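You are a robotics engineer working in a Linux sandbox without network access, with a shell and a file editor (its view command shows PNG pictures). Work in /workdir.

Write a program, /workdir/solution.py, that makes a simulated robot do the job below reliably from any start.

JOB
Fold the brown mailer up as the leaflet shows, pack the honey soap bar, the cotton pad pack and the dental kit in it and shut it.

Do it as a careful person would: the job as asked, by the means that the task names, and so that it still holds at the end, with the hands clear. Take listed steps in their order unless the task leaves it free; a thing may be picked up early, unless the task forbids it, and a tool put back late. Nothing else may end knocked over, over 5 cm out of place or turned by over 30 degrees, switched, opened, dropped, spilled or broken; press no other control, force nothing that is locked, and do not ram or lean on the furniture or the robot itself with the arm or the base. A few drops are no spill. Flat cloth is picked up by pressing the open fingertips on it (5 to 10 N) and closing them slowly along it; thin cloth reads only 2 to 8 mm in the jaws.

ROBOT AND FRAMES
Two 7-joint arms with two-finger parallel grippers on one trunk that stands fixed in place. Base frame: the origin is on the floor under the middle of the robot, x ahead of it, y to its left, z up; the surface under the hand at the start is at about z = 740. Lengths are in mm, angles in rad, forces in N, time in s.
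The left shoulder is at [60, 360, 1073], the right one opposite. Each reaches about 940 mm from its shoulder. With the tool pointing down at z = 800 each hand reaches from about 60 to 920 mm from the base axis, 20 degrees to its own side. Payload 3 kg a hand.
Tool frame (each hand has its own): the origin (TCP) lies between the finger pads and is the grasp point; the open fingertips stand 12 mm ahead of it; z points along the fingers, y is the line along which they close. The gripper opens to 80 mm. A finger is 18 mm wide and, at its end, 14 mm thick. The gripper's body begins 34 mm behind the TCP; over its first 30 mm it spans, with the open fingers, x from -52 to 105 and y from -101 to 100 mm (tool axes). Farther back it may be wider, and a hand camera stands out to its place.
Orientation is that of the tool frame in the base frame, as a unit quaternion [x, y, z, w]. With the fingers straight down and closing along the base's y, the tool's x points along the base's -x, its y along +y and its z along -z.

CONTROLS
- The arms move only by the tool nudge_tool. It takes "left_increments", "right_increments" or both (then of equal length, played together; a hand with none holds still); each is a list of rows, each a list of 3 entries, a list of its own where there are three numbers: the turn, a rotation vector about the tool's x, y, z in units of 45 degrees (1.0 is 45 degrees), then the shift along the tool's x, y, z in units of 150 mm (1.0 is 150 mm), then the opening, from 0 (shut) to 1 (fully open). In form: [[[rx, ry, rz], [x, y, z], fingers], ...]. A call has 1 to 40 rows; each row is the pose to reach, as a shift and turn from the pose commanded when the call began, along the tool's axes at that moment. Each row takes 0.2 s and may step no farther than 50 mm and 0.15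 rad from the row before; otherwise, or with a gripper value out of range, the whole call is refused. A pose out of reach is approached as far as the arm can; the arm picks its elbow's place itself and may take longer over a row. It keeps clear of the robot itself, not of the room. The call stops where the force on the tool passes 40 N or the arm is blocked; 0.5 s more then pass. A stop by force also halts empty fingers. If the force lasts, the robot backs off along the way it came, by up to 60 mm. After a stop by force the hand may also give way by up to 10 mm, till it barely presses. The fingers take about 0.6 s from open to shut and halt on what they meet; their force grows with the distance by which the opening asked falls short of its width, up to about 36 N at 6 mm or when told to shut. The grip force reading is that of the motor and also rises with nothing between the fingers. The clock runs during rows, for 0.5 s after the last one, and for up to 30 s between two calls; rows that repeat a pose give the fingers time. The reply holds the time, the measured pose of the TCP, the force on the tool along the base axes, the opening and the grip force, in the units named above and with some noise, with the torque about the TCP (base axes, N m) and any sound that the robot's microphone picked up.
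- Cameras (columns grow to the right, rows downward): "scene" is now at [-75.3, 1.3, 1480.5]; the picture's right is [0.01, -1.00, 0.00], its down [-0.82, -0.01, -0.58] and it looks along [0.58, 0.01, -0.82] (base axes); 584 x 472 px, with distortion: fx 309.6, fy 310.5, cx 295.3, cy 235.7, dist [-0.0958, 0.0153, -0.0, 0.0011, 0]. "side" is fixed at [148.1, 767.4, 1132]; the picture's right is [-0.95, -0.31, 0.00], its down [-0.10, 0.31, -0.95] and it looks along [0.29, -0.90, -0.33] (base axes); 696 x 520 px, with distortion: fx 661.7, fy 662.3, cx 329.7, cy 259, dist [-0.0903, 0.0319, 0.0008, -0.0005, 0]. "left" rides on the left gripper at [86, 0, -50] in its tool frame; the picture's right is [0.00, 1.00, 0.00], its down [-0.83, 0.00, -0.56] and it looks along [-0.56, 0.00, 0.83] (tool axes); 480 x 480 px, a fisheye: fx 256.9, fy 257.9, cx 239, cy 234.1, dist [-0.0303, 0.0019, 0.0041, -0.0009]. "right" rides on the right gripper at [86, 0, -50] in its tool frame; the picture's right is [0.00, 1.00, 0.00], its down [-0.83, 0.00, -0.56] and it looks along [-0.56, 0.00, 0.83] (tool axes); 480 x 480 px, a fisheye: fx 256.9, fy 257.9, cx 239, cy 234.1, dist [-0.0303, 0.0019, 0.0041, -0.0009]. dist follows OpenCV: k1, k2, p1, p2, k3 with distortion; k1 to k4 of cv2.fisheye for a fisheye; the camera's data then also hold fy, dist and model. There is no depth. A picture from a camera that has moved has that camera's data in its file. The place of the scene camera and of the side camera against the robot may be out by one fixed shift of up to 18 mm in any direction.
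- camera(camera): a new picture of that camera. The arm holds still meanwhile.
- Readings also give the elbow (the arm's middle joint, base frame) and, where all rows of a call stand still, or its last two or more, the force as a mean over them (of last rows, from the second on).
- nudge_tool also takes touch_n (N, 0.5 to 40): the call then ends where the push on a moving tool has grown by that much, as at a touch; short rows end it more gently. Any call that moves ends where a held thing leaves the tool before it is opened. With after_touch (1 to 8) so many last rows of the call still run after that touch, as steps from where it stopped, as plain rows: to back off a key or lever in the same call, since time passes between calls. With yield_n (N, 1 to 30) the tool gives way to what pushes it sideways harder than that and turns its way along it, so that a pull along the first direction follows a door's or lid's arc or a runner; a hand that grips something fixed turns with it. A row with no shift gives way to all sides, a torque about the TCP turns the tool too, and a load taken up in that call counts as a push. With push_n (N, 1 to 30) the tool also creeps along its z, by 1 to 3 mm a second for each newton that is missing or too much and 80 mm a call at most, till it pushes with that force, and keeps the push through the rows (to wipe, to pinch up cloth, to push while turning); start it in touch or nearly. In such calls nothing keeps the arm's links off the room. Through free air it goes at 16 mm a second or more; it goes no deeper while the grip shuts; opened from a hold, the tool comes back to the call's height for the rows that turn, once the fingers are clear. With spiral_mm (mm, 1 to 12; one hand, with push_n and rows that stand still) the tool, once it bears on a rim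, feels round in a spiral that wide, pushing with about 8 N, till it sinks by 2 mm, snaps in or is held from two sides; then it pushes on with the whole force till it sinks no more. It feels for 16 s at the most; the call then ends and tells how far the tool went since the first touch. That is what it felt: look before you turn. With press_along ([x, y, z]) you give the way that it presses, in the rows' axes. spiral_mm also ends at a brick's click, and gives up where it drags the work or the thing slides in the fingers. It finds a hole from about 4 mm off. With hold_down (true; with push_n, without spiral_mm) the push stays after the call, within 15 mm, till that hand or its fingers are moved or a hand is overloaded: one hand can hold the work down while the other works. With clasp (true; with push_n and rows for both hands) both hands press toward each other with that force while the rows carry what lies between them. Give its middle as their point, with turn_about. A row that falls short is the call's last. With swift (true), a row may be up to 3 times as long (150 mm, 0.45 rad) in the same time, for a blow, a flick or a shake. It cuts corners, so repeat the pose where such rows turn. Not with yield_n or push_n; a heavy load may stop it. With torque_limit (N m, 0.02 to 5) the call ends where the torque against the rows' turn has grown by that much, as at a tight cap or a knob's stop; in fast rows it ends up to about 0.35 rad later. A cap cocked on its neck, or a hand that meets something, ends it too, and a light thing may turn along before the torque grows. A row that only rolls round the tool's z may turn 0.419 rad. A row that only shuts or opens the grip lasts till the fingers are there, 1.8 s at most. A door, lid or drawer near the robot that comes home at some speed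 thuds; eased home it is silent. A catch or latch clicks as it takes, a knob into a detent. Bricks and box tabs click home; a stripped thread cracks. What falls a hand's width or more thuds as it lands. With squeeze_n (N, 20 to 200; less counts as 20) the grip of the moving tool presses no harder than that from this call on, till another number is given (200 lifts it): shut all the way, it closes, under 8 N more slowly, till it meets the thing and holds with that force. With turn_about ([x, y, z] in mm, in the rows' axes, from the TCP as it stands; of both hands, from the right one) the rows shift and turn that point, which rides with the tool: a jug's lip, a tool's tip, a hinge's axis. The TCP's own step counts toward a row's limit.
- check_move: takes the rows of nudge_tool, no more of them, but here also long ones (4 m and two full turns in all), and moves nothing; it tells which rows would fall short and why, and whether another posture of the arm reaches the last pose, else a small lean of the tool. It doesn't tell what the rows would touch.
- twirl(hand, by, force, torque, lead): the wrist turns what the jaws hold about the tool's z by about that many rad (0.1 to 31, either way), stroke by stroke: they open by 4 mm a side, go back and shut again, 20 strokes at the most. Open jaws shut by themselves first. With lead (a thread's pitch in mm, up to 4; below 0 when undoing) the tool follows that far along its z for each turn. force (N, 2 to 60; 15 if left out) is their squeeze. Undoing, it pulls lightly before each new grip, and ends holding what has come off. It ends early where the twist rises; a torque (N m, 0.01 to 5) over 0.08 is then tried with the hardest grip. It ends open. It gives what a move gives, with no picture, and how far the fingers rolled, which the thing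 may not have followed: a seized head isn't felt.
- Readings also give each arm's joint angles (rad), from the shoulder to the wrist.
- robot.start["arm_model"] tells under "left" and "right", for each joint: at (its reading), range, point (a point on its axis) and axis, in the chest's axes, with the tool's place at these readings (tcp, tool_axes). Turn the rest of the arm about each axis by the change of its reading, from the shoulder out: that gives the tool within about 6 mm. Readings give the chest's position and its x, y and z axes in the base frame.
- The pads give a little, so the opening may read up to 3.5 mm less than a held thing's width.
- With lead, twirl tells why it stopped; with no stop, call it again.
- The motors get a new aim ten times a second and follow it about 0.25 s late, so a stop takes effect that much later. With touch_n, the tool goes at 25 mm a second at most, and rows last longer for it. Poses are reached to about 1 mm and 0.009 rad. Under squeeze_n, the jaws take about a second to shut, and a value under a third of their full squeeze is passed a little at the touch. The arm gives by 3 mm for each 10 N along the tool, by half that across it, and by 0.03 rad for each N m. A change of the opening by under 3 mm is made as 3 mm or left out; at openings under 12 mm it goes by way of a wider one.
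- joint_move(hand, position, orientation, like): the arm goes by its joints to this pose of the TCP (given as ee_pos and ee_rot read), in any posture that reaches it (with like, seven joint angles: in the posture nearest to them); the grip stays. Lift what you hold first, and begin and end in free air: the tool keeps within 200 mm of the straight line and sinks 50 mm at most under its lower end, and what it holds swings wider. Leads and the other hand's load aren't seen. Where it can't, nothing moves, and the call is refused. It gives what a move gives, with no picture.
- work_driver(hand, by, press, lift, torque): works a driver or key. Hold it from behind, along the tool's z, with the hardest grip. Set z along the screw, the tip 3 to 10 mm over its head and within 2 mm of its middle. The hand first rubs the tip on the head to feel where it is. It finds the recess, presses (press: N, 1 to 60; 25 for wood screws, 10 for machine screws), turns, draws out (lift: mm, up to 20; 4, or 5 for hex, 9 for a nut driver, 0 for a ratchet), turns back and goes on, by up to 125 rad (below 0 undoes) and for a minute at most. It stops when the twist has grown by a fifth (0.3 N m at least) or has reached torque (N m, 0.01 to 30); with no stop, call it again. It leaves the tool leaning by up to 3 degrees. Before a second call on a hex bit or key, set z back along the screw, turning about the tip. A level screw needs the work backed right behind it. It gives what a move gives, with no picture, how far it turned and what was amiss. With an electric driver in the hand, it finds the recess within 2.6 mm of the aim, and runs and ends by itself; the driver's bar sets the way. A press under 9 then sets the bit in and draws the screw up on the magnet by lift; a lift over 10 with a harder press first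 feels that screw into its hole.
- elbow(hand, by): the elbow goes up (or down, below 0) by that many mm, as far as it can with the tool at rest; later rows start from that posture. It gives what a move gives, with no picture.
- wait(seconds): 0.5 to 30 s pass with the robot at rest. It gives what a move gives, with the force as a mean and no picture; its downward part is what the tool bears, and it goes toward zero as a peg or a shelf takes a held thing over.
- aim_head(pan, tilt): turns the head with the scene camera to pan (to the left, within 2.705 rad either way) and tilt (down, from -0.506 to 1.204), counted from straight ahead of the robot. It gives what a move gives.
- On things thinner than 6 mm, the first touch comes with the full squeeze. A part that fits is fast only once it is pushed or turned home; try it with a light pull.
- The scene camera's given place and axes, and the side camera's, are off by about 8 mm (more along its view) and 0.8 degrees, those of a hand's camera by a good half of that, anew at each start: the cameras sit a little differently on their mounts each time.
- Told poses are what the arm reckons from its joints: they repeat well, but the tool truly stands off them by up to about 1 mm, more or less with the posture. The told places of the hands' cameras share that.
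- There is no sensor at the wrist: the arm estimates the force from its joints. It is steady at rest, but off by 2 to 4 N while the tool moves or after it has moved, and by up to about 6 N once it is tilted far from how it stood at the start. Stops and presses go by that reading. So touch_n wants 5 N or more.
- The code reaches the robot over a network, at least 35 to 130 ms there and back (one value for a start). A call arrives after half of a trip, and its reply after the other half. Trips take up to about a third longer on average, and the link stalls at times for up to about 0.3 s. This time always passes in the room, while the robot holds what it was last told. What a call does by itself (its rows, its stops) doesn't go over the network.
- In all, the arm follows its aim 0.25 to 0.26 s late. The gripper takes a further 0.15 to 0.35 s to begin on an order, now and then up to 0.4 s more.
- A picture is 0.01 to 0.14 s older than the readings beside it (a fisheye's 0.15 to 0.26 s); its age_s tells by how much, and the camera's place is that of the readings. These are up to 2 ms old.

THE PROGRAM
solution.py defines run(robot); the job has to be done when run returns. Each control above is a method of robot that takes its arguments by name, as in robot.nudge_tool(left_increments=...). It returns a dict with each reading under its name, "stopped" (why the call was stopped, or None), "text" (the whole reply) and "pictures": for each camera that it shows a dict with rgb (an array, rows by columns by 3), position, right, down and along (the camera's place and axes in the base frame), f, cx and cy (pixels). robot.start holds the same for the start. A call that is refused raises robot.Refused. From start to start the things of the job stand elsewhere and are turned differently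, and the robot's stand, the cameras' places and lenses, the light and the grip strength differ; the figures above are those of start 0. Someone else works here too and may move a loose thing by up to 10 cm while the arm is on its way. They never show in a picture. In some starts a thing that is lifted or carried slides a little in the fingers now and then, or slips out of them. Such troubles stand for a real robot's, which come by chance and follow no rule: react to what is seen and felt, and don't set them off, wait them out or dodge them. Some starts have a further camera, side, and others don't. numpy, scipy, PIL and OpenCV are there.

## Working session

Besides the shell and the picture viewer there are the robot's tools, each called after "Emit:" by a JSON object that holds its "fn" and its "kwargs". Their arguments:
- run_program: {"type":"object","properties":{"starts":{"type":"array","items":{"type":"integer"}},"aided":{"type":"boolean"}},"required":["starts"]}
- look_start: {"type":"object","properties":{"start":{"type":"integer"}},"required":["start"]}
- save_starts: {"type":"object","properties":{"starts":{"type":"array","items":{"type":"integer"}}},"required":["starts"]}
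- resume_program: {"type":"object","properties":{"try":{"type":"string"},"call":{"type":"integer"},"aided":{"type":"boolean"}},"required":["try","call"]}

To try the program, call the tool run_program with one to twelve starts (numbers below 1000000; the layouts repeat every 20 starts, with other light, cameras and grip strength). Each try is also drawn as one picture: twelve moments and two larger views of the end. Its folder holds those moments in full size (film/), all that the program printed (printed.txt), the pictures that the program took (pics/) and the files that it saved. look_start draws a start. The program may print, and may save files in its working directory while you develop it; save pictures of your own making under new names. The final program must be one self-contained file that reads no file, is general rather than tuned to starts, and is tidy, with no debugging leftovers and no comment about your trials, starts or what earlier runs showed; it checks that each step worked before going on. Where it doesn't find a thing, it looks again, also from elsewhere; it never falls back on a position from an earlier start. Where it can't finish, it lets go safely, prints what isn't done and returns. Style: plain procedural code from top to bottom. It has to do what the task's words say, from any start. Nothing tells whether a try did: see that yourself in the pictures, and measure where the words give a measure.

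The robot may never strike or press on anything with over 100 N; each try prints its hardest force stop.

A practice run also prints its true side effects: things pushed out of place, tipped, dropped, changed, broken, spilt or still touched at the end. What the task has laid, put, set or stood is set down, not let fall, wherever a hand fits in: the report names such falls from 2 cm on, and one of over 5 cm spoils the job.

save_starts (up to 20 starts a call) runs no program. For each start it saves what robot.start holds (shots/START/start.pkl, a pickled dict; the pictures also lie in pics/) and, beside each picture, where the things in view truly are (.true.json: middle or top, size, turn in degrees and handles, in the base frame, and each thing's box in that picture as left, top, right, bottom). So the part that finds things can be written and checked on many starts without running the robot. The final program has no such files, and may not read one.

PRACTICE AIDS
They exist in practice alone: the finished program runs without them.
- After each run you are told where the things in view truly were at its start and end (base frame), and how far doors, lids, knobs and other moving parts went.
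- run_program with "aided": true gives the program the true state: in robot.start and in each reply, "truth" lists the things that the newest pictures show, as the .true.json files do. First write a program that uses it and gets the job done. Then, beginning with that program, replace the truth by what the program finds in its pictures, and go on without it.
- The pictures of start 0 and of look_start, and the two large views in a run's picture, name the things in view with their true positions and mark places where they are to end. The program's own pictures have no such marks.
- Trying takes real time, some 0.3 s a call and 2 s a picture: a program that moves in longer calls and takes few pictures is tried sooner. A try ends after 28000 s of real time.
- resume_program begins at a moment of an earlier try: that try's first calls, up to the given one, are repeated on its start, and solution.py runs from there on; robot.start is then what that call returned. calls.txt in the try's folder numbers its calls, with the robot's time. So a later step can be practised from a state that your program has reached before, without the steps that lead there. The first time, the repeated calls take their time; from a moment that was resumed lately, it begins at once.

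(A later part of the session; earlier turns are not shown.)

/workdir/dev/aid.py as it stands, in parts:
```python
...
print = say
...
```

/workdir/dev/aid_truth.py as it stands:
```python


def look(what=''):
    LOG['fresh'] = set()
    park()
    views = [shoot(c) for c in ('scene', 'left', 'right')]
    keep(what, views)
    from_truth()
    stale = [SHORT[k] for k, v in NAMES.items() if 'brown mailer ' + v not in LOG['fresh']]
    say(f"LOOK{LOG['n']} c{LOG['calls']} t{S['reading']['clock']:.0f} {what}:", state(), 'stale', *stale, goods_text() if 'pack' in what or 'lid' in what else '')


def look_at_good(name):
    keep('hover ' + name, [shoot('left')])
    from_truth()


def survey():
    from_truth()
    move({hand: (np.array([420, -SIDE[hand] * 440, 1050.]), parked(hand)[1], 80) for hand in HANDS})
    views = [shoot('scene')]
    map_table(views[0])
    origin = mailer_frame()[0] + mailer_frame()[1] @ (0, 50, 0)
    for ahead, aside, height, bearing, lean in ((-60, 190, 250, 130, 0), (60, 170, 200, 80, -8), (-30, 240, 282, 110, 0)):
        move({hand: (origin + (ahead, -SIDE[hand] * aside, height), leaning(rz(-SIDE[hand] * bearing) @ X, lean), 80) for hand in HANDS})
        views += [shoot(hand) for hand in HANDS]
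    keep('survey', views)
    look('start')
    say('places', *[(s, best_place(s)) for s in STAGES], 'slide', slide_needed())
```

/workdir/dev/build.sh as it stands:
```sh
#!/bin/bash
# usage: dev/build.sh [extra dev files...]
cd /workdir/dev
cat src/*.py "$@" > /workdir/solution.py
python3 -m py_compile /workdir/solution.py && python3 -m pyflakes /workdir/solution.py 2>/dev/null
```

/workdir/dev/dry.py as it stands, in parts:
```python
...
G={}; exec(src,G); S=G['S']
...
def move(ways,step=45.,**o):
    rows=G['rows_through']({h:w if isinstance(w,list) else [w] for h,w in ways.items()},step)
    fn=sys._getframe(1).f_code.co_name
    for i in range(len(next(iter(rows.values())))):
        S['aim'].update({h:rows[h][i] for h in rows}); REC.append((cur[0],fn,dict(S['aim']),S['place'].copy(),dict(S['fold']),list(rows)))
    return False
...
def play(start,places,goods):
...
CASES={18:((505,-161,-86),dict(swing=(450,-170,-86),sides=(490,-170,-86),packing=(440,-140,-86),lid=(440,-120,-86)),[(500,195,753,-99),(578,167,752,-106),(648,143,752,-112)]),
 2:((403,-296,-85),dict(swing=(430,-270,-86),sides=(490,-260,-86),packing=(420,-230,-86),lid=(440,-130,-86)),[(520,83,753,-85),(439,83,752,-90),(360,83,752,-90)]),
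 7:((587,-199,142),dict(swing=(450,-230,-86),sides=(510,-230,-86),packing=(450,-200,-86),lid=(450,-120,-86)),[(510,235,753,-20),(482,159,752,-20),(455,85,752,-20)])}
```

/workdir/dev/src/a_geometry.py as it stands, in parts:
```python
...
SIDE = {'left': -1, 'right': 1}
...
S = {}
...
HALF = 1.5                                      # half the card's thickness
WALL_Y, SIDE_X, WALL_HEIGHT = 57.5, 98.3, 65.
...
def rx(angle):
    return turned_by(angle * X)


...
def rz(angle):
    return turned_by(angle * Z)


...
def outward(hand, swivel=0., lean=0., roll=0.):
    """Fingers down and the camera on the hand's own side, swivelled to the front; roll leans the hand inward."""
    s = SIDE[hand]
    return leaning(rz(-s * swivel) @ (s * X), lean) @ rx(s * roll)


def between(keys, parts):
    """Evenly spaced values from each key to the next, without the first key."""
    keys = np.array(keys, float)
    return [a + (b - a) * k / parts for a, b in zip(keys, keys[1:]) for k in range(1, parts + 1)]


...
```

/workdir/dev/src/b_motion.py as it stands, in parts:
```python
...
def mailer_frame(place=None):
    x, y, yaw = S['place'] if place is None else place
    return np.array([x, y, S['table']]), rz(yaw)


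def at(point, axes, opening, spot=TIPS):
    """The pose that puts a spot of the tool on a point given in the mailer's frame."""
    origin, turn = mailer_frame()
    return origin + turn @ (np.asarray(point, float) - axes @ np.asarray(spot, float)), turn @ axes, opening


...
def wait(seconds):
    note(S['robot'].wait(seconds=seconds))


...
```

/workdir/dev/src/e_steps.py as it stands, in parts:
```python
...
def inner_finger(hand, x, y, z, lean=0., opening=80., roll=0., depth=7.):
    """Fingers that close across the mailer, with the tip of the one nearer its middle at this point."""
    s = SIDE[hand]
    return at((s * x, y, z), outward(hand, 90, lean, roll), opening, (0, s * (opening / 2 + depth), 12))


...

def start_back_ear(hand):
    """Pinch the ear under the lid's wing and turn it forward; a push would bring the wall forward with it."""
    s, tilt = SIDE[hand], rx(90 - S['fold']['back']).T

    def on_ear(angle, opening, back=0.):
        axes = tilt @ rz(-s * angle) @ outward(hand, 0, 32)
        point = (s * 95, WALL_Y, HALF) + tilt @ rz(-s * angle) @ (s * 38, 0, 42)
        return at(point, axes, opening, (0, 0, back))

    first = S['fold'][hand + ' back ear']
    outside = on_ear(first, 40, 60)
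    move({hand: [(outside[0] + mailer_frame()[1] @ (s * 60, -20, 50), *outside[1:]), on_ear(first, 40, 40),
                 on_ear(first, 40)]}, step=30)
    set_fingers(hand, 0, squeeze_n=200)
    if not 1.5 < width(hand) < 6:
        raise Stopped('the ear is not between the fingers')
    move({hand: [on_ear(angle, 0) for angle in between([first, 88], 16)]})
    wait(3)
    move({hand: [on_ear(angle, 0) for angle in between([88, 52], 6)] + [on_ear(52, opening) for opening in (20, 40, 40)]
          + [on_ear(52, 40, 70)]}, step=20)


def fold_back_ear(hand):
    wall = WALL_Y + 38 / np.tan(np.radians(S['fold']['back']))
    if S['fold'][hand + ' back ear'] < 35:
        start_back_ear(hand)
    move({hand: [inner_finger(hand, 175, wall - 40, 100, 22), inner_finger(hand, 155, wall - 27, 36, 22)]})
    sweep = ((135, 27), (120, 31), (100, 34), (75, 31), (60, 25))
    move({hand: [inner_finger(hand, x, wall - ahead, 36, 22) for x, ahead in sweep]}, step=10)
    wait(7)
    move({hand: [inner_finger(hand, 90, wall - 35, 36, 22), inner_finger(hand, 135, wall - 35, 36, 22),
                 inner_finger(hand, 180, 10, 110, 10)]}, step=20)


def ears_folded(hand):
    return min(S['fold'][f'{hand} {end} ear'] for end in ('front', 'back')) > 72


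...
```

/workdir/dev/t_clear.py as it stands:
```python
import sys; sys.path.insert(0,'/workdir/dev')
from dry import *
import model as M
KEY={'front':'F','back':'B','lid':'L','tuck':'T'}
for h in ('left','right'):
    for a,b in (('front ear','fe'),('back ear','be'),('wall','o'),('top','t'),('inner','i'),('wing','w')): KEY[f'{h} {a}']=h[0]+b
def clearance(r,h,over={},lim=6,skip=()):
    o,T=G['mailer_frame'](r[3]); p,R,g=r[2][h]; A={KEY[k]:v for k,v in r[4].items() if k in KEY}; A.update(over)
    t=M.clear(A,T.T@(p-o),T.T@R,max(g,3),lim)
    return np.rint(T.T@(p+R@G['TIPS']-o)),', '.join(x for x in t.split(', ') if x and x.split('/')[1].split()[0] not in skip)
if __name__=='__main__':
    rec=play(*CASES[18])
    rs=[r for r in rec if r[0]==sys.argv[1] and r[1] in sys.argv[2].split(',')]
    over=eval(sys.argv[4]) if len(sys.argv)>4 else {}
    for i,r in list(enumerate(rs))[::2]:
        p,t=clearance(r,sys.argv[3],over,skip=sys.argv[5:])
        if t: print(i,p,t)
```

```bash
cd /workdir; python3 - <<'E'
import re
p='dev/src/e_steps.py'; s=open(p).read()
a=s.index('def start_back_ear'); b=s.index('def ears_folded')
s=s[:a]+'''def start_back_ear(hand):
    """Turn the ear forward between the fingers, under the lid's wing; a mere push would bring the wall along."""
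    s, tilt = SIDE[hand], rx(90 - S['fold']['back']).T

    def on_ear(angle, opening=None, gap=0., back=0.):
        opening = opening or np.interp(angle, (15, 60), (50, 14))
        turn = tilt @ rz(-s * angle)
        point = (s * 95, WALL_Y, HALF) + turn @ (s * 40, HALF + gap, 42)
        return at(point, turn @ outward(hand, 0, 37), opening, (0, -s * opening / 2, back))

    first = S['fold'][hand + ' back ear']
    outside = on_ear(first, 70, 10, 50)
    move({hand: [(outside[0] + mailer_frame()[1] @ (s * 60, -20, 50), *outside[1:]), outside, on_ear(first, 70, 10)]},
         step=30)
    move({hand: [on_ear(first, 60, 5)] + [on_ear(angle) for angle in between([first, 88], 20)]})
    wait(3)
    move({hand: [on_ear(angle, 14 + (88 - angle)) for angle in between([88, 52], 6)]
          + [on_ear(52, 50, 10), on_ear(52, 50, 10, 70)]}, step=20)


def fold_back_ear(hand):
    wall = WALL_Y + 38 / np.tan(np.radians(S['fold']['back']))
    if S['fold'][hand + ' back ear'] < 35:
        start_back_ear(hand)
    move({hand: [inner_finger(hand, 180, wall - 25, 100, 22), inner_finger(hand, 165, wall - 11, 36, 22)]})
    sweep = ((142, 12), (131, 21), (120, 29), (100, 34), (75, 31), (60, 25))
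    move({hand: [inner_finger(hand, x, wall - ahead, 36, 22) for x, ahead in sweep]}, step=10)
    wait(7)
    move({hand: [inner_finger(hand, 90, wall - 35, 36, 22), inner_finger(hand, 135, wall - 35, 36, 22),
                 inner_finger(hand, 180, 10, 110, 10)]}, step=20)


'''+s[b:]
open(p,'w').write(s)
E
cat > /tmp/c1.py <<'E'
import sys; sys.path.insert(0,'/workdir/dev')
from t_clear import *
rec=play(*CASES[18])
for h in ('right','left'):
  rs=[r for r in rec if r[0]=='fold_ears '+h and r[1]=='start_back_ear']
  for i,r in list(enumerate(rs))[::2]:
    o,T=G['mailer_frame'](r[3]); p,R,g=r[2][h]
    x=G['rx'](24)@T.T@R[:,1]; ang=np.degrees(np.arctan2(abs(x[0]),abs(x[1])))
    p,t=clearance(r,h,{'F':90,h[0]+'fe':94,h[0]+'be':ang if i>20 else 0},lim=8)
    if t: print(i,p,round(ang),round(g),t)
rs=[r for r in rec if r[0]=='fold_ears right' and r[1]=='fold_back_ear']
for B in (66,80):
  for i,r in list(enumerate(rs))[:24]:
    p,t=clearance(r,'right',{'F':90,'rfe':94,'rbe':40,'B':B},lim=8,skip=() if i<17 else ('rbe',))
    if t: print(B,i,p,t)
E
python3 /tmp/c1.py
```

```text
20 [135.  53.  49.] 0 70 bbox/rw 6
22 [128.  50.  41.] 0 70 bbox/rw 6
24 [128.  49.  41.] 0 60 f-/rbe 5, bbox/rw 6
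26 [124.  45.  43.] 9 50 f-/rbe 0
28 [119.  42.  44.] 18 48 f-/rbe -0
30 [116.  42.  44.] 26 41 f-/rbe 0
32 [113.  42.  44.] 35 34 f-/rbe -0
34 [110.  42.  44.] 44 27 f-/rbe -0
36 [108.  42.  44.] 53 20 f-/rbe -0
38 [106.  42.  44.] 62 14 f-/rbe -0
40 [101.  41.  44.] 70 14 f-/rbe -0
42 [96. 40. 45.] 79 14 f-/rbe -0
44 [92. 40. 45.] 86 14 f-/rbe 0
46 [91. 41. 45.] 88 14 f-/rbe 0
48 [91. 40. 45.] 85 17 f-/rbe 0
50 [91. 40. 45.] 79 23 f-/rbe 0
52 [92. 39. 45.] 73 29 f-/rbe 0
54 [93. 37. 46.] 67 35 f-/rbe 0
56 [94. 36. 47.] 61 41 f-/rbe 0
58 [96. 35. 47.] 55 47 f-/rbe 0
20 [-135.   53.   49.] 0 70 bbox/lw 6
22 [-128.   50.   41.] 0 70 bbox/lw 6
24 [-128.   49.   41.] 0 60 f+/lbe 5, bbox/lw 6
26 [-124.   45.   43.] 9 50 f+/lbe 0
28 [-119.   42.   44.] 18 48 f+/lbe 0
30 [-116.   42.   44.] 26 41 f+/lbe 0
32 [-113.   42.   44.] 35 34 f+/lbe 0
34 [-110.   42.   44.] 44 27 f+/lbe -0
36 [-108.   42.   44.] 53 20 f+/lbe 0
38 [-106.   42.   44.] 62 14 f+/lbe -0
40 [-101.   41.   44.] 70 14 f+/lbe -0
42 [-96.  40.  45.] 79 14 f+/lbe -0
44 [-92.  40.  45.] 86 14 f+/lbe 0
46 [-91.  41.  45.] 88 14 f+/lbe 0
48 [-91.  40.  45.] 85 17 f+/lbe 0
50 [-91.  40.  45.] 79 23 f+/lbe 0
52 [-92.  39.  45.] 73 29 f+/lbe 0
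54 [-93.  37.  46.] 67 35 f+/lbe 0
56 [-94.  36.  47.] 61 41 f+/lbe 0
58 [-96.  35.  47.] 55 47 f+/lbe 0
66 14 [197.  63.  36.] f+/rbe 1
66 15 [189.  62.  36.] f+/rbe -5
66 16 [183.  58.  36.] f+/rbe -9
80 11 [212.  63.  37.] body/rw 7
80 12 [212.  63.  36.] body/rw 6
80 13 [204.  63.  36.] body/rw 6
80 14 [197.  63.  36.] f+/rbe 8, body/rw 7
80 15 [189.  62.  36.] body/L 7, f+/rbe 1, body/rw 7
80 16 [183.  58.  36.] f+/rbe -4
80 20 [160.  44.  36.] bbox/rw 8
```

```bash
cd /workdir; python3 - <<'E'
p='dev/src/e_steps.py'; s=open(p).read()
s=s.replace("inner_finger(hand, 180, wall - 25, 100, 22), inner_finger(hand, 165, wall - 11, 36, 22)]","inner_finger(hand, 182, wall - 10, 95, 22), inner_finger(hand, 168, wall - 4, 36, 22)]")
s=s.replace("sweep = ((142, 12), (131, 21), (120, 29)","sweep = ((146, 5), (135, 16), (120, 29)")
open(p,'w').write(s)
E
python3 /tmp/c1.py | tail -14; dev/build.sh aid.py aid_truth.py
```

```text
58 [-96.  35.  47.] 55 47 f+/lbe 0
66 14 [200.  70.  36.] f+/rbe 6
66 15 [193.  69.  36.] f+/rbe -0
66 16 [187.  64.  36.] f+/rbe -5
80 8 [222.  67.  66.] body/rw 7
80 9 [218.  69.  49.] body/rw 3
80 10 [216.  70.  41.] body/rw 1
80 11 [215.  70.  37.] body/rw -0
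80 12 [215.  70.  36.] body/rw -1
80 13 [208.  70.  36.] body/rw -0
80 14 [200.  70.  36.] body/rw -0
80 15 [193.  69.  36.] body/L 4, f+/rbe 8, body/rw 0
80 16 [187.  64.  36.] body/L 6, f+/rbe 1, body/rw 6
80 20 [160.  44.  36.] bbox/rw 8
```

```bash
cd /workdir; sed -i "s|wall = WALL_Y + 38 / np.tan(np.radians(S\['fold'\]\['back'\]))|wall = WALL_Y - 5 + 48 / np.tan(np.radians(S['fold']['back']))|" dev/src/e_steps.py; dev/build.sh aid.py aid_truth.py; grep -n "wall = WALL_Y" solution.py
```

```text
705:    wall = WALL_Y - 5 + 48 / np.tan(np.radians(S['fold']['back']))
```

Emit:
{"fn": "run_program", "kwargs": {"starts": [18,2,3,7,10,12], "aided": true}}

```text
start 18: the program ran to its end; ended at 583 s after 234 calls; force stops 2, the hardest at 41 N; side effects: none; picture: runs/066_start18/film.png
truly, at the start (base frame, mm): brown mailer middle [505.0, -161.0, 741.0], turned -86.0 degrees; honey soap bar middle [500.0, 195.0, 753.0], turned -99.0 degrees; brown mailer inside top [509.0, -160.0, 743.0], turned -86.0 degrees; cotton pad pack middle [578.0, 167.0, 752.0], turned -106.0 degrees; dental kit middle [648.0, 143.0, 752.0], turned -112.0 degrees; brown mailer right back ear middle [603.0, -274.0, 741.0], turned to 0.0 degrees (shut 90.0, open 0.0); brown mailer right outer wall middle [515.0, -291.0, 741.0], turned to -0.0 degrees (shut 90.0, open 0.0); brown mailer right wall top middle [518.0, -327.0, 741.0], turned to 0.0 degrees (shut 90.0, open 0.0); brown mailer back wall middle [595.0, -154.0, 741.0], turned to -0.0 degrees (shut 90.0, open 0.0); brown mailer right inner wall middle [520.0, -362.0, 741.0], turned to 0.0 degrees (shut 90.0, open 0.0); brown mailer right lid wing middle [692.0, -258.0, 741.0], turned to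 0.0 degrees (shut 90.0, open 0.0); brown mailer right front ear middle [426.0, -288.0, 741.0], turned to -0.0 degrees (shut 90.0, open 0.0); welcome goods tray middle [571.0, 170.0, 744.0], turned -109.0 degrees; brown mailer lid middle [683.0, -147.0, 741.0], turned to -0.0 degrees (shut 90.0, open 0.0); brown mailer front wall middle [415.0, -168.0, 741.0], turned to 0.0 degrees (shut 90.0, open 0.0); brown mailer left back ear middle [584.0, -34.0, 741.0], turned to 0.0 degrees (shut 90.0, open 0.0)
truly, at the end (base frame, mm): brown mailer middle [478.0, -119.0, 741.0], turned -89.0 degrees; honey soap bar middle [504.0, 210.0, 753.0], turned -102.0 degrees; brown mailer inside top [482.0, -119.0, 743.0], turned -89.0 degrees; cotton pad pack middle [581.0, 180.0, 752.0], turned -108.0 degrees; dental kit middle [650.0, 152.0, 752.0], turned -114.0 degrees; brown mailer left lid wing middle [570.0, -7.0, 857.0], turned to -1.2 degrees (shut 90.0, open 0.0); brown mailer tuck flap middle [597.0, -117.0, 938.0], turned to -0.0 degrees (shut 90.0, open 0.0); brown mailer right lid wing middle [573.0, -229.0, 857.0], turned to -1.3 degrees (shut 90.0, open 0.0); brown mailer right inner wall middle [480.0, -237.0, 823.0], turned to 52.7 degrees (shut 90.0, open 0.0); brown mailer lid middle [571.0, -118.0, 857.0], turned to -0.7 degrees (shut 90.0, open 0.0); brown mailer left front ear middle [431.0, -27.0, 780.0], turned to 93.6 degrees (shut 90.0, open 0.0); brown mailer right wall top middle [480.0, -258.0, 796.0], turned to 28.4 degrees (shut 90.0, open 0.0); brown mailer left back ear middle [518.0, -25.0, 779.0], turned to 92.6 degrees (shut 90.0, open 0.0); brown mailer left inner wall middle [474.0, 83.0, 743.0], turned to 1.1 degrees (shut 90.0, open 0.0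); brown mailer left wall top middle [475.0, 48.0, 742.0], turned to 1.0 degrees (shut 90.0, open 0.0); brown mailer left outer wall middle [475.0, 12.0, 742.0], turned to 0.2 degrees (shut 90.0, open 0.0)
truly, parts that move: brown mailer right back ear turns from 90 (shut) to 0 (open) degrees: 0 at the start, 0 to 160.3 on the way, 94.6 at the end; brown mailer right outer wall turns from 90 (shut) to 0 (open) degrees: -0 at the start, -0 to 91.8 on the way, 52 at the end; brown mailer right wall top turns from 90 (shut) to 0 (open) degrees: 0 at the start, 0 to 51.9 on the way, 28.4 at the end; brown mailer back wall turns from 90 (shut) to 0 (open) degrees: -0 at the start, -0 to 137.7 on the way, 73 at the end; brown mailer right inner wall turns from 90 (shut) to 0 (open) degrees: 0 at the start, 0 to 96 on the way, 52.7 at the end; brown mailer right lid wing turns from 90 (shut) to 0 (open) degrees: 0 at the start, -1.4 to 0.5 on the way, -1.3 at the end; brown mailer right front ear turns from 90 (shut) to 0 (open) degrees: -0 at the start, -0 to 159.1 on the way, 92.9 at the end; brown mailer lid turns from 90 (shut) to 0 (open) degrees: -0 at the start, -0.9 to 3.4 on the way, -0.7 at the end

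start 2: the program ran to its end; ended at 999 s after 433 calls; force stops 6, the hardest at 40 N; side effects: dental kit was let fall 2 cm into its place; picture: runs/066_start2/film.png
truly, at the start (base frame, mm): brown mailer middle [403.0, -296.0, 741.0], turned -85.0 degrees; honey soap bar middle [514.0, 89.0, 753.0], turned 104.0 degrees; brown mailer inside top [407.0, -296.0, 743.0], turned -85.0 degrees; cotton pad pack middle [431.0, 82.0, 752.0], turned 98.0 degrees; dental kit middle [357.0, 77.0, 752.0], turned 92.0 degrees; welcome goods tray middle [439.0, 83.0, 744.0], turned 94.0 degrees; brown mailer right outer wall middle [415.0, -427.0, 741.0], turned to -0.0 degrees (shut 90.0, open 0.0); brown mailer right wall top middle [418.0, -463.0, 741.0], turned to 0.0 degrees (shut 90.0, open 0.0); brown mailer right back ear middle [502.0, -408.0, 741.0], turned to 0.0 degrees (shut 90.0, open 0.0); brown mailer right front ear middle [326.0, -425.0, 741.0], turned to -0.0 degrees (shut 90.0, open 0.0); brown mailer back wall middle [492.0, -288.0, 741.0], turned to -0.0 degrees (shut 90.0, open 0.0); brown mailer front wall middle [313.0, -305.0, 741.0], turned to 0.0 degrees (shut 90.0, open 0.0); brown mailer right inner wall middle [422.0, -498.0, 741.0], turned to 0.0 degrees (shut 90.0, open 0.0); brown mailer left inner wall middle [384.0, -95.0, 741.0], turned to 0.0 degrees (shut 90.0, open 0.0); brown mailer left wall top middle [387.0, -130.0, 741.0], turned to 0.0 degrees (shut 90.0, open 0.0); brown mailer right lid wing middle [591.0, -390.0, 741.0], turned to 0.0 degrees (shut 90.0, open 0.0)
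truly, at the end (base frame, mm): brown mailer middle [426.0, -130.0, 741.0], turned -89.0 degrees; honey soap bar middle [451.0, -85.0, 752.0], turned 89.0 degrees; brown mailer inside top [430.0, -130.0, 743.0], turned -89.0 degrees; cotton pad pack middle [453.0, -175.0, 751.0], turned 93.0 degrees; dental kit middle [409.0, -125.0, 751.0], turned 91.0 degrees; brown mailer left lid wing middle [422.0, -44.0, 823.0], turned to 92.6 degrees (shut 90.0, open 0.0); brown mailer right lid wing middle [425.0, -216.0, 823.0], turned to 91.7 degrees (shut 90.0, open 0.0); brown mailer left wall top middle [424.0, -35.0, 807.0], turned to 89.1 degrees (shut 90.0, open 0.0); brown mailer right wall top middle [428.0, -225.0, 807.0], turned to 87.3 degrees (shut 90.0, open 0.0); brown mailer tuck flap middle [367.0, -131.0, 868.0], turned to 55.0 degrees (shut 90.0, open 0.0); brown mailer left outer wall middle [424.0, -31.0, 774.0], turned to 89.6 degrees (shut 90.0, open 0.0); brown mailer left front ear middle [393.0, -36.0, 772.0], turned to 89.5 degrees (shut 90.0, open 0.0); brown mailer lid middle [439.0, -130.0, 841.0], turned to 50.2 degrees (shut 90.0, open 0.0); brown mailer right front ear middle [397.0, -226.0, 772.0], turned to 89.5 degrees (shut 90.0, open 0.0); brown mailer right outer wall middle [428.0, -229.0, 774.0], turned to 89.6 degrees (shut 90.0, open 0.0); brown mailer left inner wall middle [424.0, -39.0, 775.0], turned to 90.3 degrees (shut 90.0, open 0.0)
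truly, parts that move: brown mailer right outer wall turns from 90 (shut) to 0 (open) degrees: -0 at the start, -0 to 90.1 on the way, 89.6 at the end; brown mailer right wall top turns from 90 (shut) to 0 (open) degrees: 0 at the start, 0 to 98.1 on the way, 87.3 at the end; brown mailer right back ear turns from 90 (shut) to 0 (open) degrees: 0 at the start, 0 to 159.7 on the way, 89.5 at the end; brown mailer right front ear turns from 90 (shut) to 0 (open) degrees: -0 at the start, -0 to 159.9 on the way, 89.5 at the end; brown mailer back wall turns from 90 (shut) to 0 (open) degrees: -0 at the start, -0 to 137.6 on the way, 91.2 at the end; brown mailer front wall turns from 90 (shut) to 0 (open) degrees: 0 at the start, -36.9 to 117.7 on the way, 91 at the end; brown mailer right inner wall turns from 90 (shut) to 0 (open) degrees: 0 at the start, 0 to 112.6 on the way, 92.1 at the end; brown mailer left inner wall turns from 90 (shut) to 0 (open) degrees: 0 at the start, 0 to 104 on the way, 90.3 at the end

start 3: the program ran to its end; ended at 919 s after 386 calls; force stops 2, the hardest at 44 N; side effects: dental kit was let fall 2 cm into its place; picture: runs/066_start3/film.png
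truly, at the start (base frame, mm): brown mailer middle [557.0, -254.0, 741.0], turned -83.0 degrees; honey soap bar middle [725.0, 81.0, 753.0], turned 105.0 degrees; brown mailer inside top [561.0, -253.0, 743.0], turned -83.0 degrees; cotton pad pack middle [642.0, 73.0, 752.0], turned 99.0 degrees; dental kit middle [568.0, 66.0, 752.0], turned 93.0 degrees; welcome goods tray middle [650.0, 74.0, 744.0], turned 95.0 degrees; brown mailer front wall middle [468.0, -265.0, 741.0], turned to 0.0 degrees (shut 90.0, open 0.0); brown mailer left inner wall middle [532.0, -53.0, 741.0], turned to 0.0 degrees (shut 90.0, open 0.0); brown mailer right front ear middle [484.0, -384.0, 741.0], turned to -0.0 degrees (shut 90.0, open 0.0); brown mailer left front ear middle [454.0, -145.0, 741.0], turned to -0.0 degrees (shut 90.0, open 0.0); brown mailer left lid wing middle [721.0, -121.0, 741.0], turned to 0.0 degrees (shut 90.0, open 0.0); brown mailer left back ear middle [630.0, -123.0, 741.0], turned to 0.0 degrees (shut 90.0, open 0.0); brown mailer left wall top middle [537.0, -88.0, 741.0], turned to 0.0 degrees (shut 90.0, open 0.0); brown mailer right outer wall middle [573.0, -384.0, 741.0], turned to -0.0 degrees (shut 90.0, open 0.0); brown mailer left outer wall middle [541.0, -124.0, 741.0], turned to -0.0 degrees (shut 90.0, open 0.0); brown mailer right wall top middle [578.0, -419.0, 741.0], turned to 0.0 degrees (shut 90.0, open 0.0)
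truly, at the end (base frame, mm): brown mailer middle [478.0, -130.0, 741.0], turned -87.0 degrees; honey soap bar middle [507.0, -87.0, 752.0], turned 94.0 degrees; brown mailer inside top [482.0, -130.0, 743.0], turned -87.0 degrees; cotton pad pack middle [508.0, -177.0, 751.0], turned 92.0 degrees; dental kit middle [462.0, -125.0, 751.0], turned 93.0 degrees; brown mailer left lid wing middle [472.0, -45.0, 823.0], turned to 93.7 degrees (shut 90.0, open 0.0); brown mailer right lid wing middle [479.0, -216.0, 823.0], turned to 92.3 degrees (shut 90.0, open 0.0); brown mailer left wall top middle [474.0, -35.0, 807.0], turned to 88.9 degrees (shut 90.0, open 0.0); brown mailer right wall top middle [483.0, -225.0, 807.0], turned to 87.4 degrees (shut 90.0, open 0.0); brown mailer tuck flap middle [419.0, -133.0, 868.0], turned to 54.2 degrees (shut 90.0, open 0.0); brown mailer left outer wall middle [474.0, -32.0, 774.0], turned to 89.6 degrees (shut 90.0, open 0.0); brown mailer right front ear middle [451.0, -227.0, 772.0], turned to 89.5 degrees (shut 90.0, open 0.0); brown mailer left front ear middle [443.0, -37.0, 772.0], turned to 89.5 degrees (shut 90.0, open 0.0); brown mailer lid middle [491.0, -130.0, 841.0], turned to 50.4 degrees (shut 90.0, open 0.0); brown mailer right outer wall middle [483.0, -229.0, 774.0], turned to 89.6 degrees (shut 90.0, open 0.0); brown mailer left inner wall middle [474.0, -39.0, 775.0], turned to 90.4 degrees (shut 90.0, open 0.0)
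truly, parts that move: brown mailer front wall turns from 90 (shut) to 0 (open) degrees: 0 at the start, -37.7 to 118.7 on the way, 90.8 at the end; brown mailer left inner wall turns from 90 (shut) to 0 (open) degrees: 0 at the start, 0 to 104.7 on the way, 90.4 at the end; brown mailer right front ear turns from 90 (shut) to 0 (open) degrees: -0 at the start, -0 to 158.3 on the way, 89.5 at the end; brown mailer left front ear turns from 90 (shut) to 0 (open) degrees: -0 at the start, -0 to 158.6 on the way, 89.5 at the end; brown mailer left lid wing turns from 90 (shut) to 0 (open) degrees: 0 at the start, -1.3 to 158.1 on the way, 93.7 at the end; brown mailer left back ear turns from 90 (shut) to 0 (open) degrees: 0 at the start, -0.5 to 160.6 on the way, 89.5 at the end; brown mailer left wall top turns from 90 (shut) to 0 (open) degrees: 0 at the start, 0 to 97.9 on the way, 88.9 at the end; brown mailer right outer wall turns from 90 (shut) to 0 (open) degrees: -0 at the start, -0.1 to 90.2 on the way, 89.6 at the end

start 7: the program ran to its end; ended at 650 s after 265 calls; force stops 1, the hardest at 42 N; side effects: none; picture: runs/066_start7/film.png
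truly, at the start (base frame, mm): brown mailer middle [587.0, -199.0, 741.0], turned 142.0 degrees; honey soap bar middle [506.0, 230.0, 753.0], turned 171.0 degrees; brown mailer inside top [585.0, -202.0, 743.0], turned 142.0 degrees; cotton pad pack middle [479.0, 152.0, 752.0], turned 164.0 degrees; dental kit middle [455.0, 82.0, 752.0], turned 158.0 degrees; welcome goods tray middle [482.0, 159.0, 744.0], turned 161.0 degrees; brown mailer right back ear middle [437.0, -195.0, 741.0], turned to 0.0 degrees (shut 90.0, open 0.0); brown mailer back wall middle [531.0, -270.0, 741.0], turned to -0.0 degrees (shut 90.0, open 0.0); brown mailer right outer wall middle [484.0, -118.0, 741.0], turned to -0.0 degrees (shut 90.0, open 0.0); brown mailer right wall top middle [455.0, -96.0, 741.0], turned to 0.0 degrees (shut 90.0, open 0.0); brown mailer right lid wing middle [389.0, -271.0, 741.0], turned to 0.0 degrees (shut 90.0, open 0.0); brown mailer lid middle [477.0, -340.0, 741.0], turned to -0.0 degrees (shut 90.0, open 0.0); brown mailer right inner wall middle [428.0, -75.0, 741.0], turned to 0.0 degrees (shut 90.0, open 0.0); brown mailer right front ear middle [547.0, -55.0, 741.0], turned to -0.0 degrees (shut 90.0, open 0.0); brown mailer front wall middle [642.0, -128.0, 741.0], turned to 0.0 degrees (shut 90.0, open 0.0); brown mailer left back ear middle [627.0, -343.0, 741.0], turned to 0.0 degrees (shut 90.0, open 0.0)
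truly, at the end (base frame, mm): brown mailer middle [515.0, -174.0, 741.0], turned -86.0 degrees; honey soap bar middle [495.0, 274.0, 753.0], turned 170.0 degrees; brown mailer inside top [519.0, -174.0, 743.0], turned -86.0 degrees; cotton pad pack middle [467.0, 196.0, 752.0], turned 163.0 degrees; dental kit middle [442.0, 126.0, 752.0], turned 157.0 degrees; brown mailer left lid wing middle [594.0, -58.0, 859.0], turned to -0.9 degrees (shut 90.0, open 0.0); brown mailer tuck flap middle [621.0, -168.0, 941.0], turned to 0.0 degrees (shut 90.0, open 0.0); brown mailer lid middle [601.0, -169.0, 859.0], turned to -0.7 degrees (shut 90.0, open 0.0); brown mailer left front ear middle [463.0, -84.0, 780.0], turned to 93.4 degrees (shut 90.0, open 0.0); brown mailer right lid wing middle [608.0, -280.0, 859.0], turned to -0.9 degrees (shut 90.0, open 0.0); brown mailer left back ear middle [549.0, -79.0, 778.0], turned to 93.5 degrees (shut 90.0, open 0.0); brown mailer right wall top middle [524.0, -313.0, 796.0], turned to 40.1 degrees (shut 90.0, open 0.0); brown mailer right inner wall middle [522.0, -283.0, 812.0], turned to 64.6 degrees (shut 90.0, open 0.0); brown mailer left inner wall middle [502.0, 27.0, 744.0], turned to 0.9 degrees (shut 90.0, open 0.0); brown mailer left wall top middle [505.0, -8.0, 742.0], turned to 1.0 degrees (shut 90.0, open 0.0); brown mailer left outer wall middle [507.0, -44.0, 742.0], turned to 0.5 degrees (shut 90.0, open 0.0)
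truly, parts that move: brown mailer right back ear turns from 90 (shut) to 0 (open) degrees: 0 at the start, 0 to 159.4 on the way, 93.9 at the end; brown mailer back wall turns from 90 (shut) to 0 (open) degrees: -0 at the start, -0 to 137.6 on the way, 76.9 at the end; brown mailer right outer wall turns from 90 (shut) to 0 (open) degrees: -0 at the start, -0 to 90.6 on the way, 51.7 at the end; brown mailer right wall top turns from 90 (shut) to 0 (open) degrees: 0 at the start, 0 to 74 on the way, 40.1 at the end; brown mailer right lid wing turns from 90 (shut) to 0 (open) degrees: 0 at the start, -1 to 0.5 on the way, -0.9 at the end; brown mailer lid turns from 90 (shut) to 0 (open) degrees: -0 at the start, -1 to 2.3 on the way, -0.7 at the end; brown mailer right inner wall turns from 90 (shut) to 0 (open) degrees: 0 at the start, 0 to 113.8 on the way, 64.6 at the end; brown mailer right front ear turns from 90 (shut) to 0 (open) degrees: -0 at the start, -0 to 160 on the way, 87.9 at the end

start 10: the program ran to its end; ended at 570 s after 228 calls; force stops 1, the hardest at 41 N; side effects: none; picture: runs/066_start10/film.png
truly, at the start (base frame, mm): brown mailer middle [471.0, -48.0, 741.0], turned -88.0 degrees; honey soap bar middle [558.0, 297.0, 753.0], turned 99.0 degrees; brown mailer inside top [475.0, -48.0, 743.0], turned -88.0 degrees; cotton pad pack middle [475.0, 299.0, 752.0], turned 92.0 degrees; dental kit middle [401.0, 301.0, 752.0], turned 86.0 degrees; welcome goods tray middle [483.0, 299.0, 744.0], turned 89.0 degrees; brown mailer left inner wall middle [466.0, 154.0, 741.0], turned to 0.0 degrees (shut 90.0, open 0.0); brown mailer left wall top middle [467.0, 119.0, 741.0], turned to 0.0 degrees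 (shut 90.0, open 0.0); brown mailer right lid wing middle [653.0, -154.0, 741.0], turned to 0.0 degrees (shut 90.0, open 0.0); mailer leaflet middle [913.0, -124.0, 873.0], turned -74.0 degrees; brown mailer lid middle [650.0, -43.0, 741.0], turned to -0.0 degrees (shut 90.0, open 0.0); brown mailer tuck flap middle [734.0, -41.0, 741.0], turned to -0.0 degrees (shut 90.0, open 0.0); brown mailer right back ear middle [563.0, -166.0, 741.0], turned to 0.0 degrees (shut 90.0, open 0.0); brown mailer left outer wall middle [468.0, 83.0, 741.0], turned to -0.0 degrees (shut 90.0, open 0.0); brown mailer back wall middle [561.0, -45.0, 741.0], turned to -0.0 degrees (shut 90.0, open 0.0); brown mailer left front ear middle [379.0, 70.0, 741.0], turned to -0.0 degrees (shut 90.0, open 0.0)
truly, at the end (base frame, mm): brown mailer middle [500.0, -19.0, 741.0], turned -89.0 degrees; honey soap bar middle [558.0, 297.0, 753.0], turned 99.0 degrees; brown mailer inside top [504.0, -19.0, 743.0], turned -89.0 degrees; cotton pad pack middle [475.0, 299.0, 752.0], turned 92.0 degrees; dental kit middle [401.0, 301.0, 752.0], turned 86.0 degrees; brown mailer tuck flap middle [602.0, -18.0, 942.0], turned to -0.0 degrees (shut 90.0, open 0.0); brown mailer left lid wing middle [583.0, 93.0, 860.0], turned to -1.0 degrees (shut 90.0, open 0.0); brown mailer lid middle [583.0, -18.0, 860.0], turned to -0.6 degrees (shut 90.0, open 0.0); brown mailer left front ear middle [453.0, 74.0, 780.0], turned to 94.5 degrees (shut 90.0, open 0.0); brown mailer right lid wing middle [585.0, -129.0, 860.0], turned to -1.0 degrees (shut 90.0, open 0.0); brown mailer left back ear middle [538.0, 75.0, 777.0], turned to 93.6 degrees (shut 90.0, open 0.0); brown mailer right wall top middle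 [501.0, -157.0, 796.0], turned to 34.4 degrees (shut 90.0, open 0.0); brown mailer right inner wall middle [501.0, -128.0, 812.0], turned to 70.7 degrees (shut 90.0, open 0.0); brown mailer left wall top middle [498.0, 148.0, 742.0], turned to -0.0 degrees (shut 90.0, open 0.0); brown mailer left inner wall middle [498.0, 183.0, 742.0], turned to 0.0 degrees (shut 90.0, open 0.0); brown mailer left outer wall middle [498.0, 112.0, 742.0], turned to 0.4 degrees (shut 90.0, open 0.0)
truly, parts that move: brown mailer left inner wall turns from 90 (shut) to 0 (open) degrees: 0 at the start, 0 to 0 on the way, 0 at the end; brown mailer left wall top turns from 90 (shut) to 0 (open) degrees: 0 at the start, 0 to 0 on the way, -0 at the end; brown mailer right lid wing turns from 90 (shut) to 0 (open) degrees: 0 at the start, -1.1 to 0.6 on the way, -1 at the end; brown mailer lid turns from 90 (shut) to 0 (open) degrees: -0 at the start, -0.8 to 2.4 on the way, -0.6 at the end; brown mailer tuck flap turns from 90 (shut) to 0 (open) degrees: -0 at the start, -0 to -0 on the way, -0 at the end; brown mailer right back ear turns from 90 (shut) to 0 (open) degrees: 0 at the start, 0 to 160.3 on the way, 94.1 at the end; brown mailer left outer wall turns from 90 (shut) to 0 (open) degrees: -0 at the start, -2.2 to 0.8 on the way, 0.4 at the end; brown mailer back wall turns from 90 (shut) to 0 (open) degrees: -0 at the start, -0 to 137.5 on the way, 77.8 at the end

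start 12: the program ran to its end; ended at 620 s after 253 calls; force stops 1, the hardest at 41 N; side effects: none; picture: runs/066_start12/film.png
truly, at the start (base frame, mm): brown mailer middle [475.0, -120.0, 741.0], turned 143.0 degrees; honey soap bar middle [503.0, 227.0, 753.0], turned 82.0 degrees; brown mailer inside top [473.0, -123.0, 743.0], turned 143.0 degrees; cotton pad pack middle [424.0, 254.0, 752.0], turned 75.0 degrees; dental kit middle [354.0, 277.0, 752.0], turned 69.0 degrees; brown mailer front wall middle [530.0, -48.0, 741.0], turned to 0.0 degrees (shut 90.0, open 0.0); brown mailer left outer wall middle [580.0, -199.0, 741.0], turned to -0.0 degrees (shut 90.0, open 0.0); brown mailer left front ear middle [625.0, -122.0, 741.0], turned to -0.0 degrees (shut 90.0, open 0.0); brown mailer left wall top middle [608.0, -221.0, 741.0], turned to 0.0 degrees (shut 90.0, open 0.0); brown mailer back wall middle [421.0, -191.0, 741.0], turned to -0.0 degrees (shut 90.0, open 0.0); brown mailer left back ear middle [518.0, -263.0, 741.0], turned to 0.0 degrees (shut 90.0, open 0.0); brown mailer left inner wall middle [636.0, -242.0, 741.0], turned to 0.0 degrees (shut 90.0, open 0.0); welcome goods tray middle [432.0, 251.0, 744.0], turned 72.0 degrees; brown mailer right front ear middle [433.0, 24.0, 741.0], turned to -0.0 degrees (shut 90.0, open 0.0); brown mailer right outer wall middle [371.0, -40.0, 741.0], turned to -0.0 degrees (shut 90.0, open 0.0); brown mailer right back ear middle [326.0, -117.0, 741.0], turned to 0.0 degrees (shut 90.0, open 0.0)
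truly, at the end (base frame, mm): brown mailer middle [496.0, -100.0, 741.0], turned -89.0 degrees; honey soap bar middle [503.0, 228.0, 753.0], turned 82.0 degrees; brown mailer inside top [500.0, -100.0, 743.0], turned -89.0 degrees; cotton pad pack middle [424.0, 254.0, 752.0], turned 75.0 degrees; dental kit middle [354.0, 277.0, 752.0], turned 69.0 degrees; brown mailer tuck flap middle [604.0, -98.0, 941.0], turned to 0.0 degrees (shut 90.0, open 0.0); brown mailer left lid wing middle [582.0, 12.0, 859.0], turned to -1.3 degrees (shut 90.0, open 0.0); brown mailer lid middle [583.0, -99.0, 859.0], turned to -0.4 degrees (shut 90.0, open 0.0); brown mailer left front ear middle [448.0, -7.0, 780.0], turned to 92.9 degrees (shut 90.0, open 0.0); brown mailer left back ear middle [535.0, -6.0, 778.0], turned to 92.9 degrees (shut 90.0, open 0.0); brown mailer right lid wing middle [585.0, -210.0, 859.0], turned to -0.9 degrees (shut 90.0, open 0.0); brown mailer right wall top middle [498.0, -238.0, 796.0], turned to 43.3 degrees (shut 90.0, open 0.0); brown mailer right inner wall middle [497.0, -207.0, 811.0], turned to 64.5 degrees (shut 90.0, open 0.0); brown mailer left wall top middle [493.0, 67.0, 742.0], turned to -0.0 degrees (shut 90.0, open 0.0); brown mailer left inner wall middle [493.0, 102.0, 742.0], turned to 0.0 degrees (shut 90.0, open 0.0); brown mailer left outer wall middle [494.0, 31.0, 742.0], turned to 0.3 degrees (shut 90.0, open 0.0)
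truly, parts that move: brown mailer front wall turns from 90 (shut) to 0 (open) degrees: 0 at the start, -39.8 to 121.8 on the way, 66.1 at the end; brown mailer left outer wall turns from 90 (shut) to 0 (open) degrees: -0 at the start, -2.8 to 0.7 on the way, 0.3 at the end; brown mailer left front ear turns from 90 (shut) to 0 (open) degrees: -0 at the start, -0 to 159.8 on the way, 92.9 at the end; brown mailer left wall top turns from 90 (shut) to 0 (open) degrees: 0 at the start, 0 to 0 on the way, -0 at the end; brown mailer back wall turns from 90 (shut) to 0 (open) degrees: -0 at the start, -0 to 138.4 on the way, 76 at the end; brown mailer left back ear turns from 90 (shut) to 0 (open) degrees: 0 at the start, -0.9 to 158.6 on the way, 92.9 at the end; brown mailer left inner wall turns from 90 (shut) to 0 (open) degrees: 0 at the start, 0 to 0 on the way, 0 at the end; brown mailer right front ear turns from 90 (shut) to 0 (open) degrees: -0 at the start, -0 to 157.7 on the way, 90.3 at the end
```

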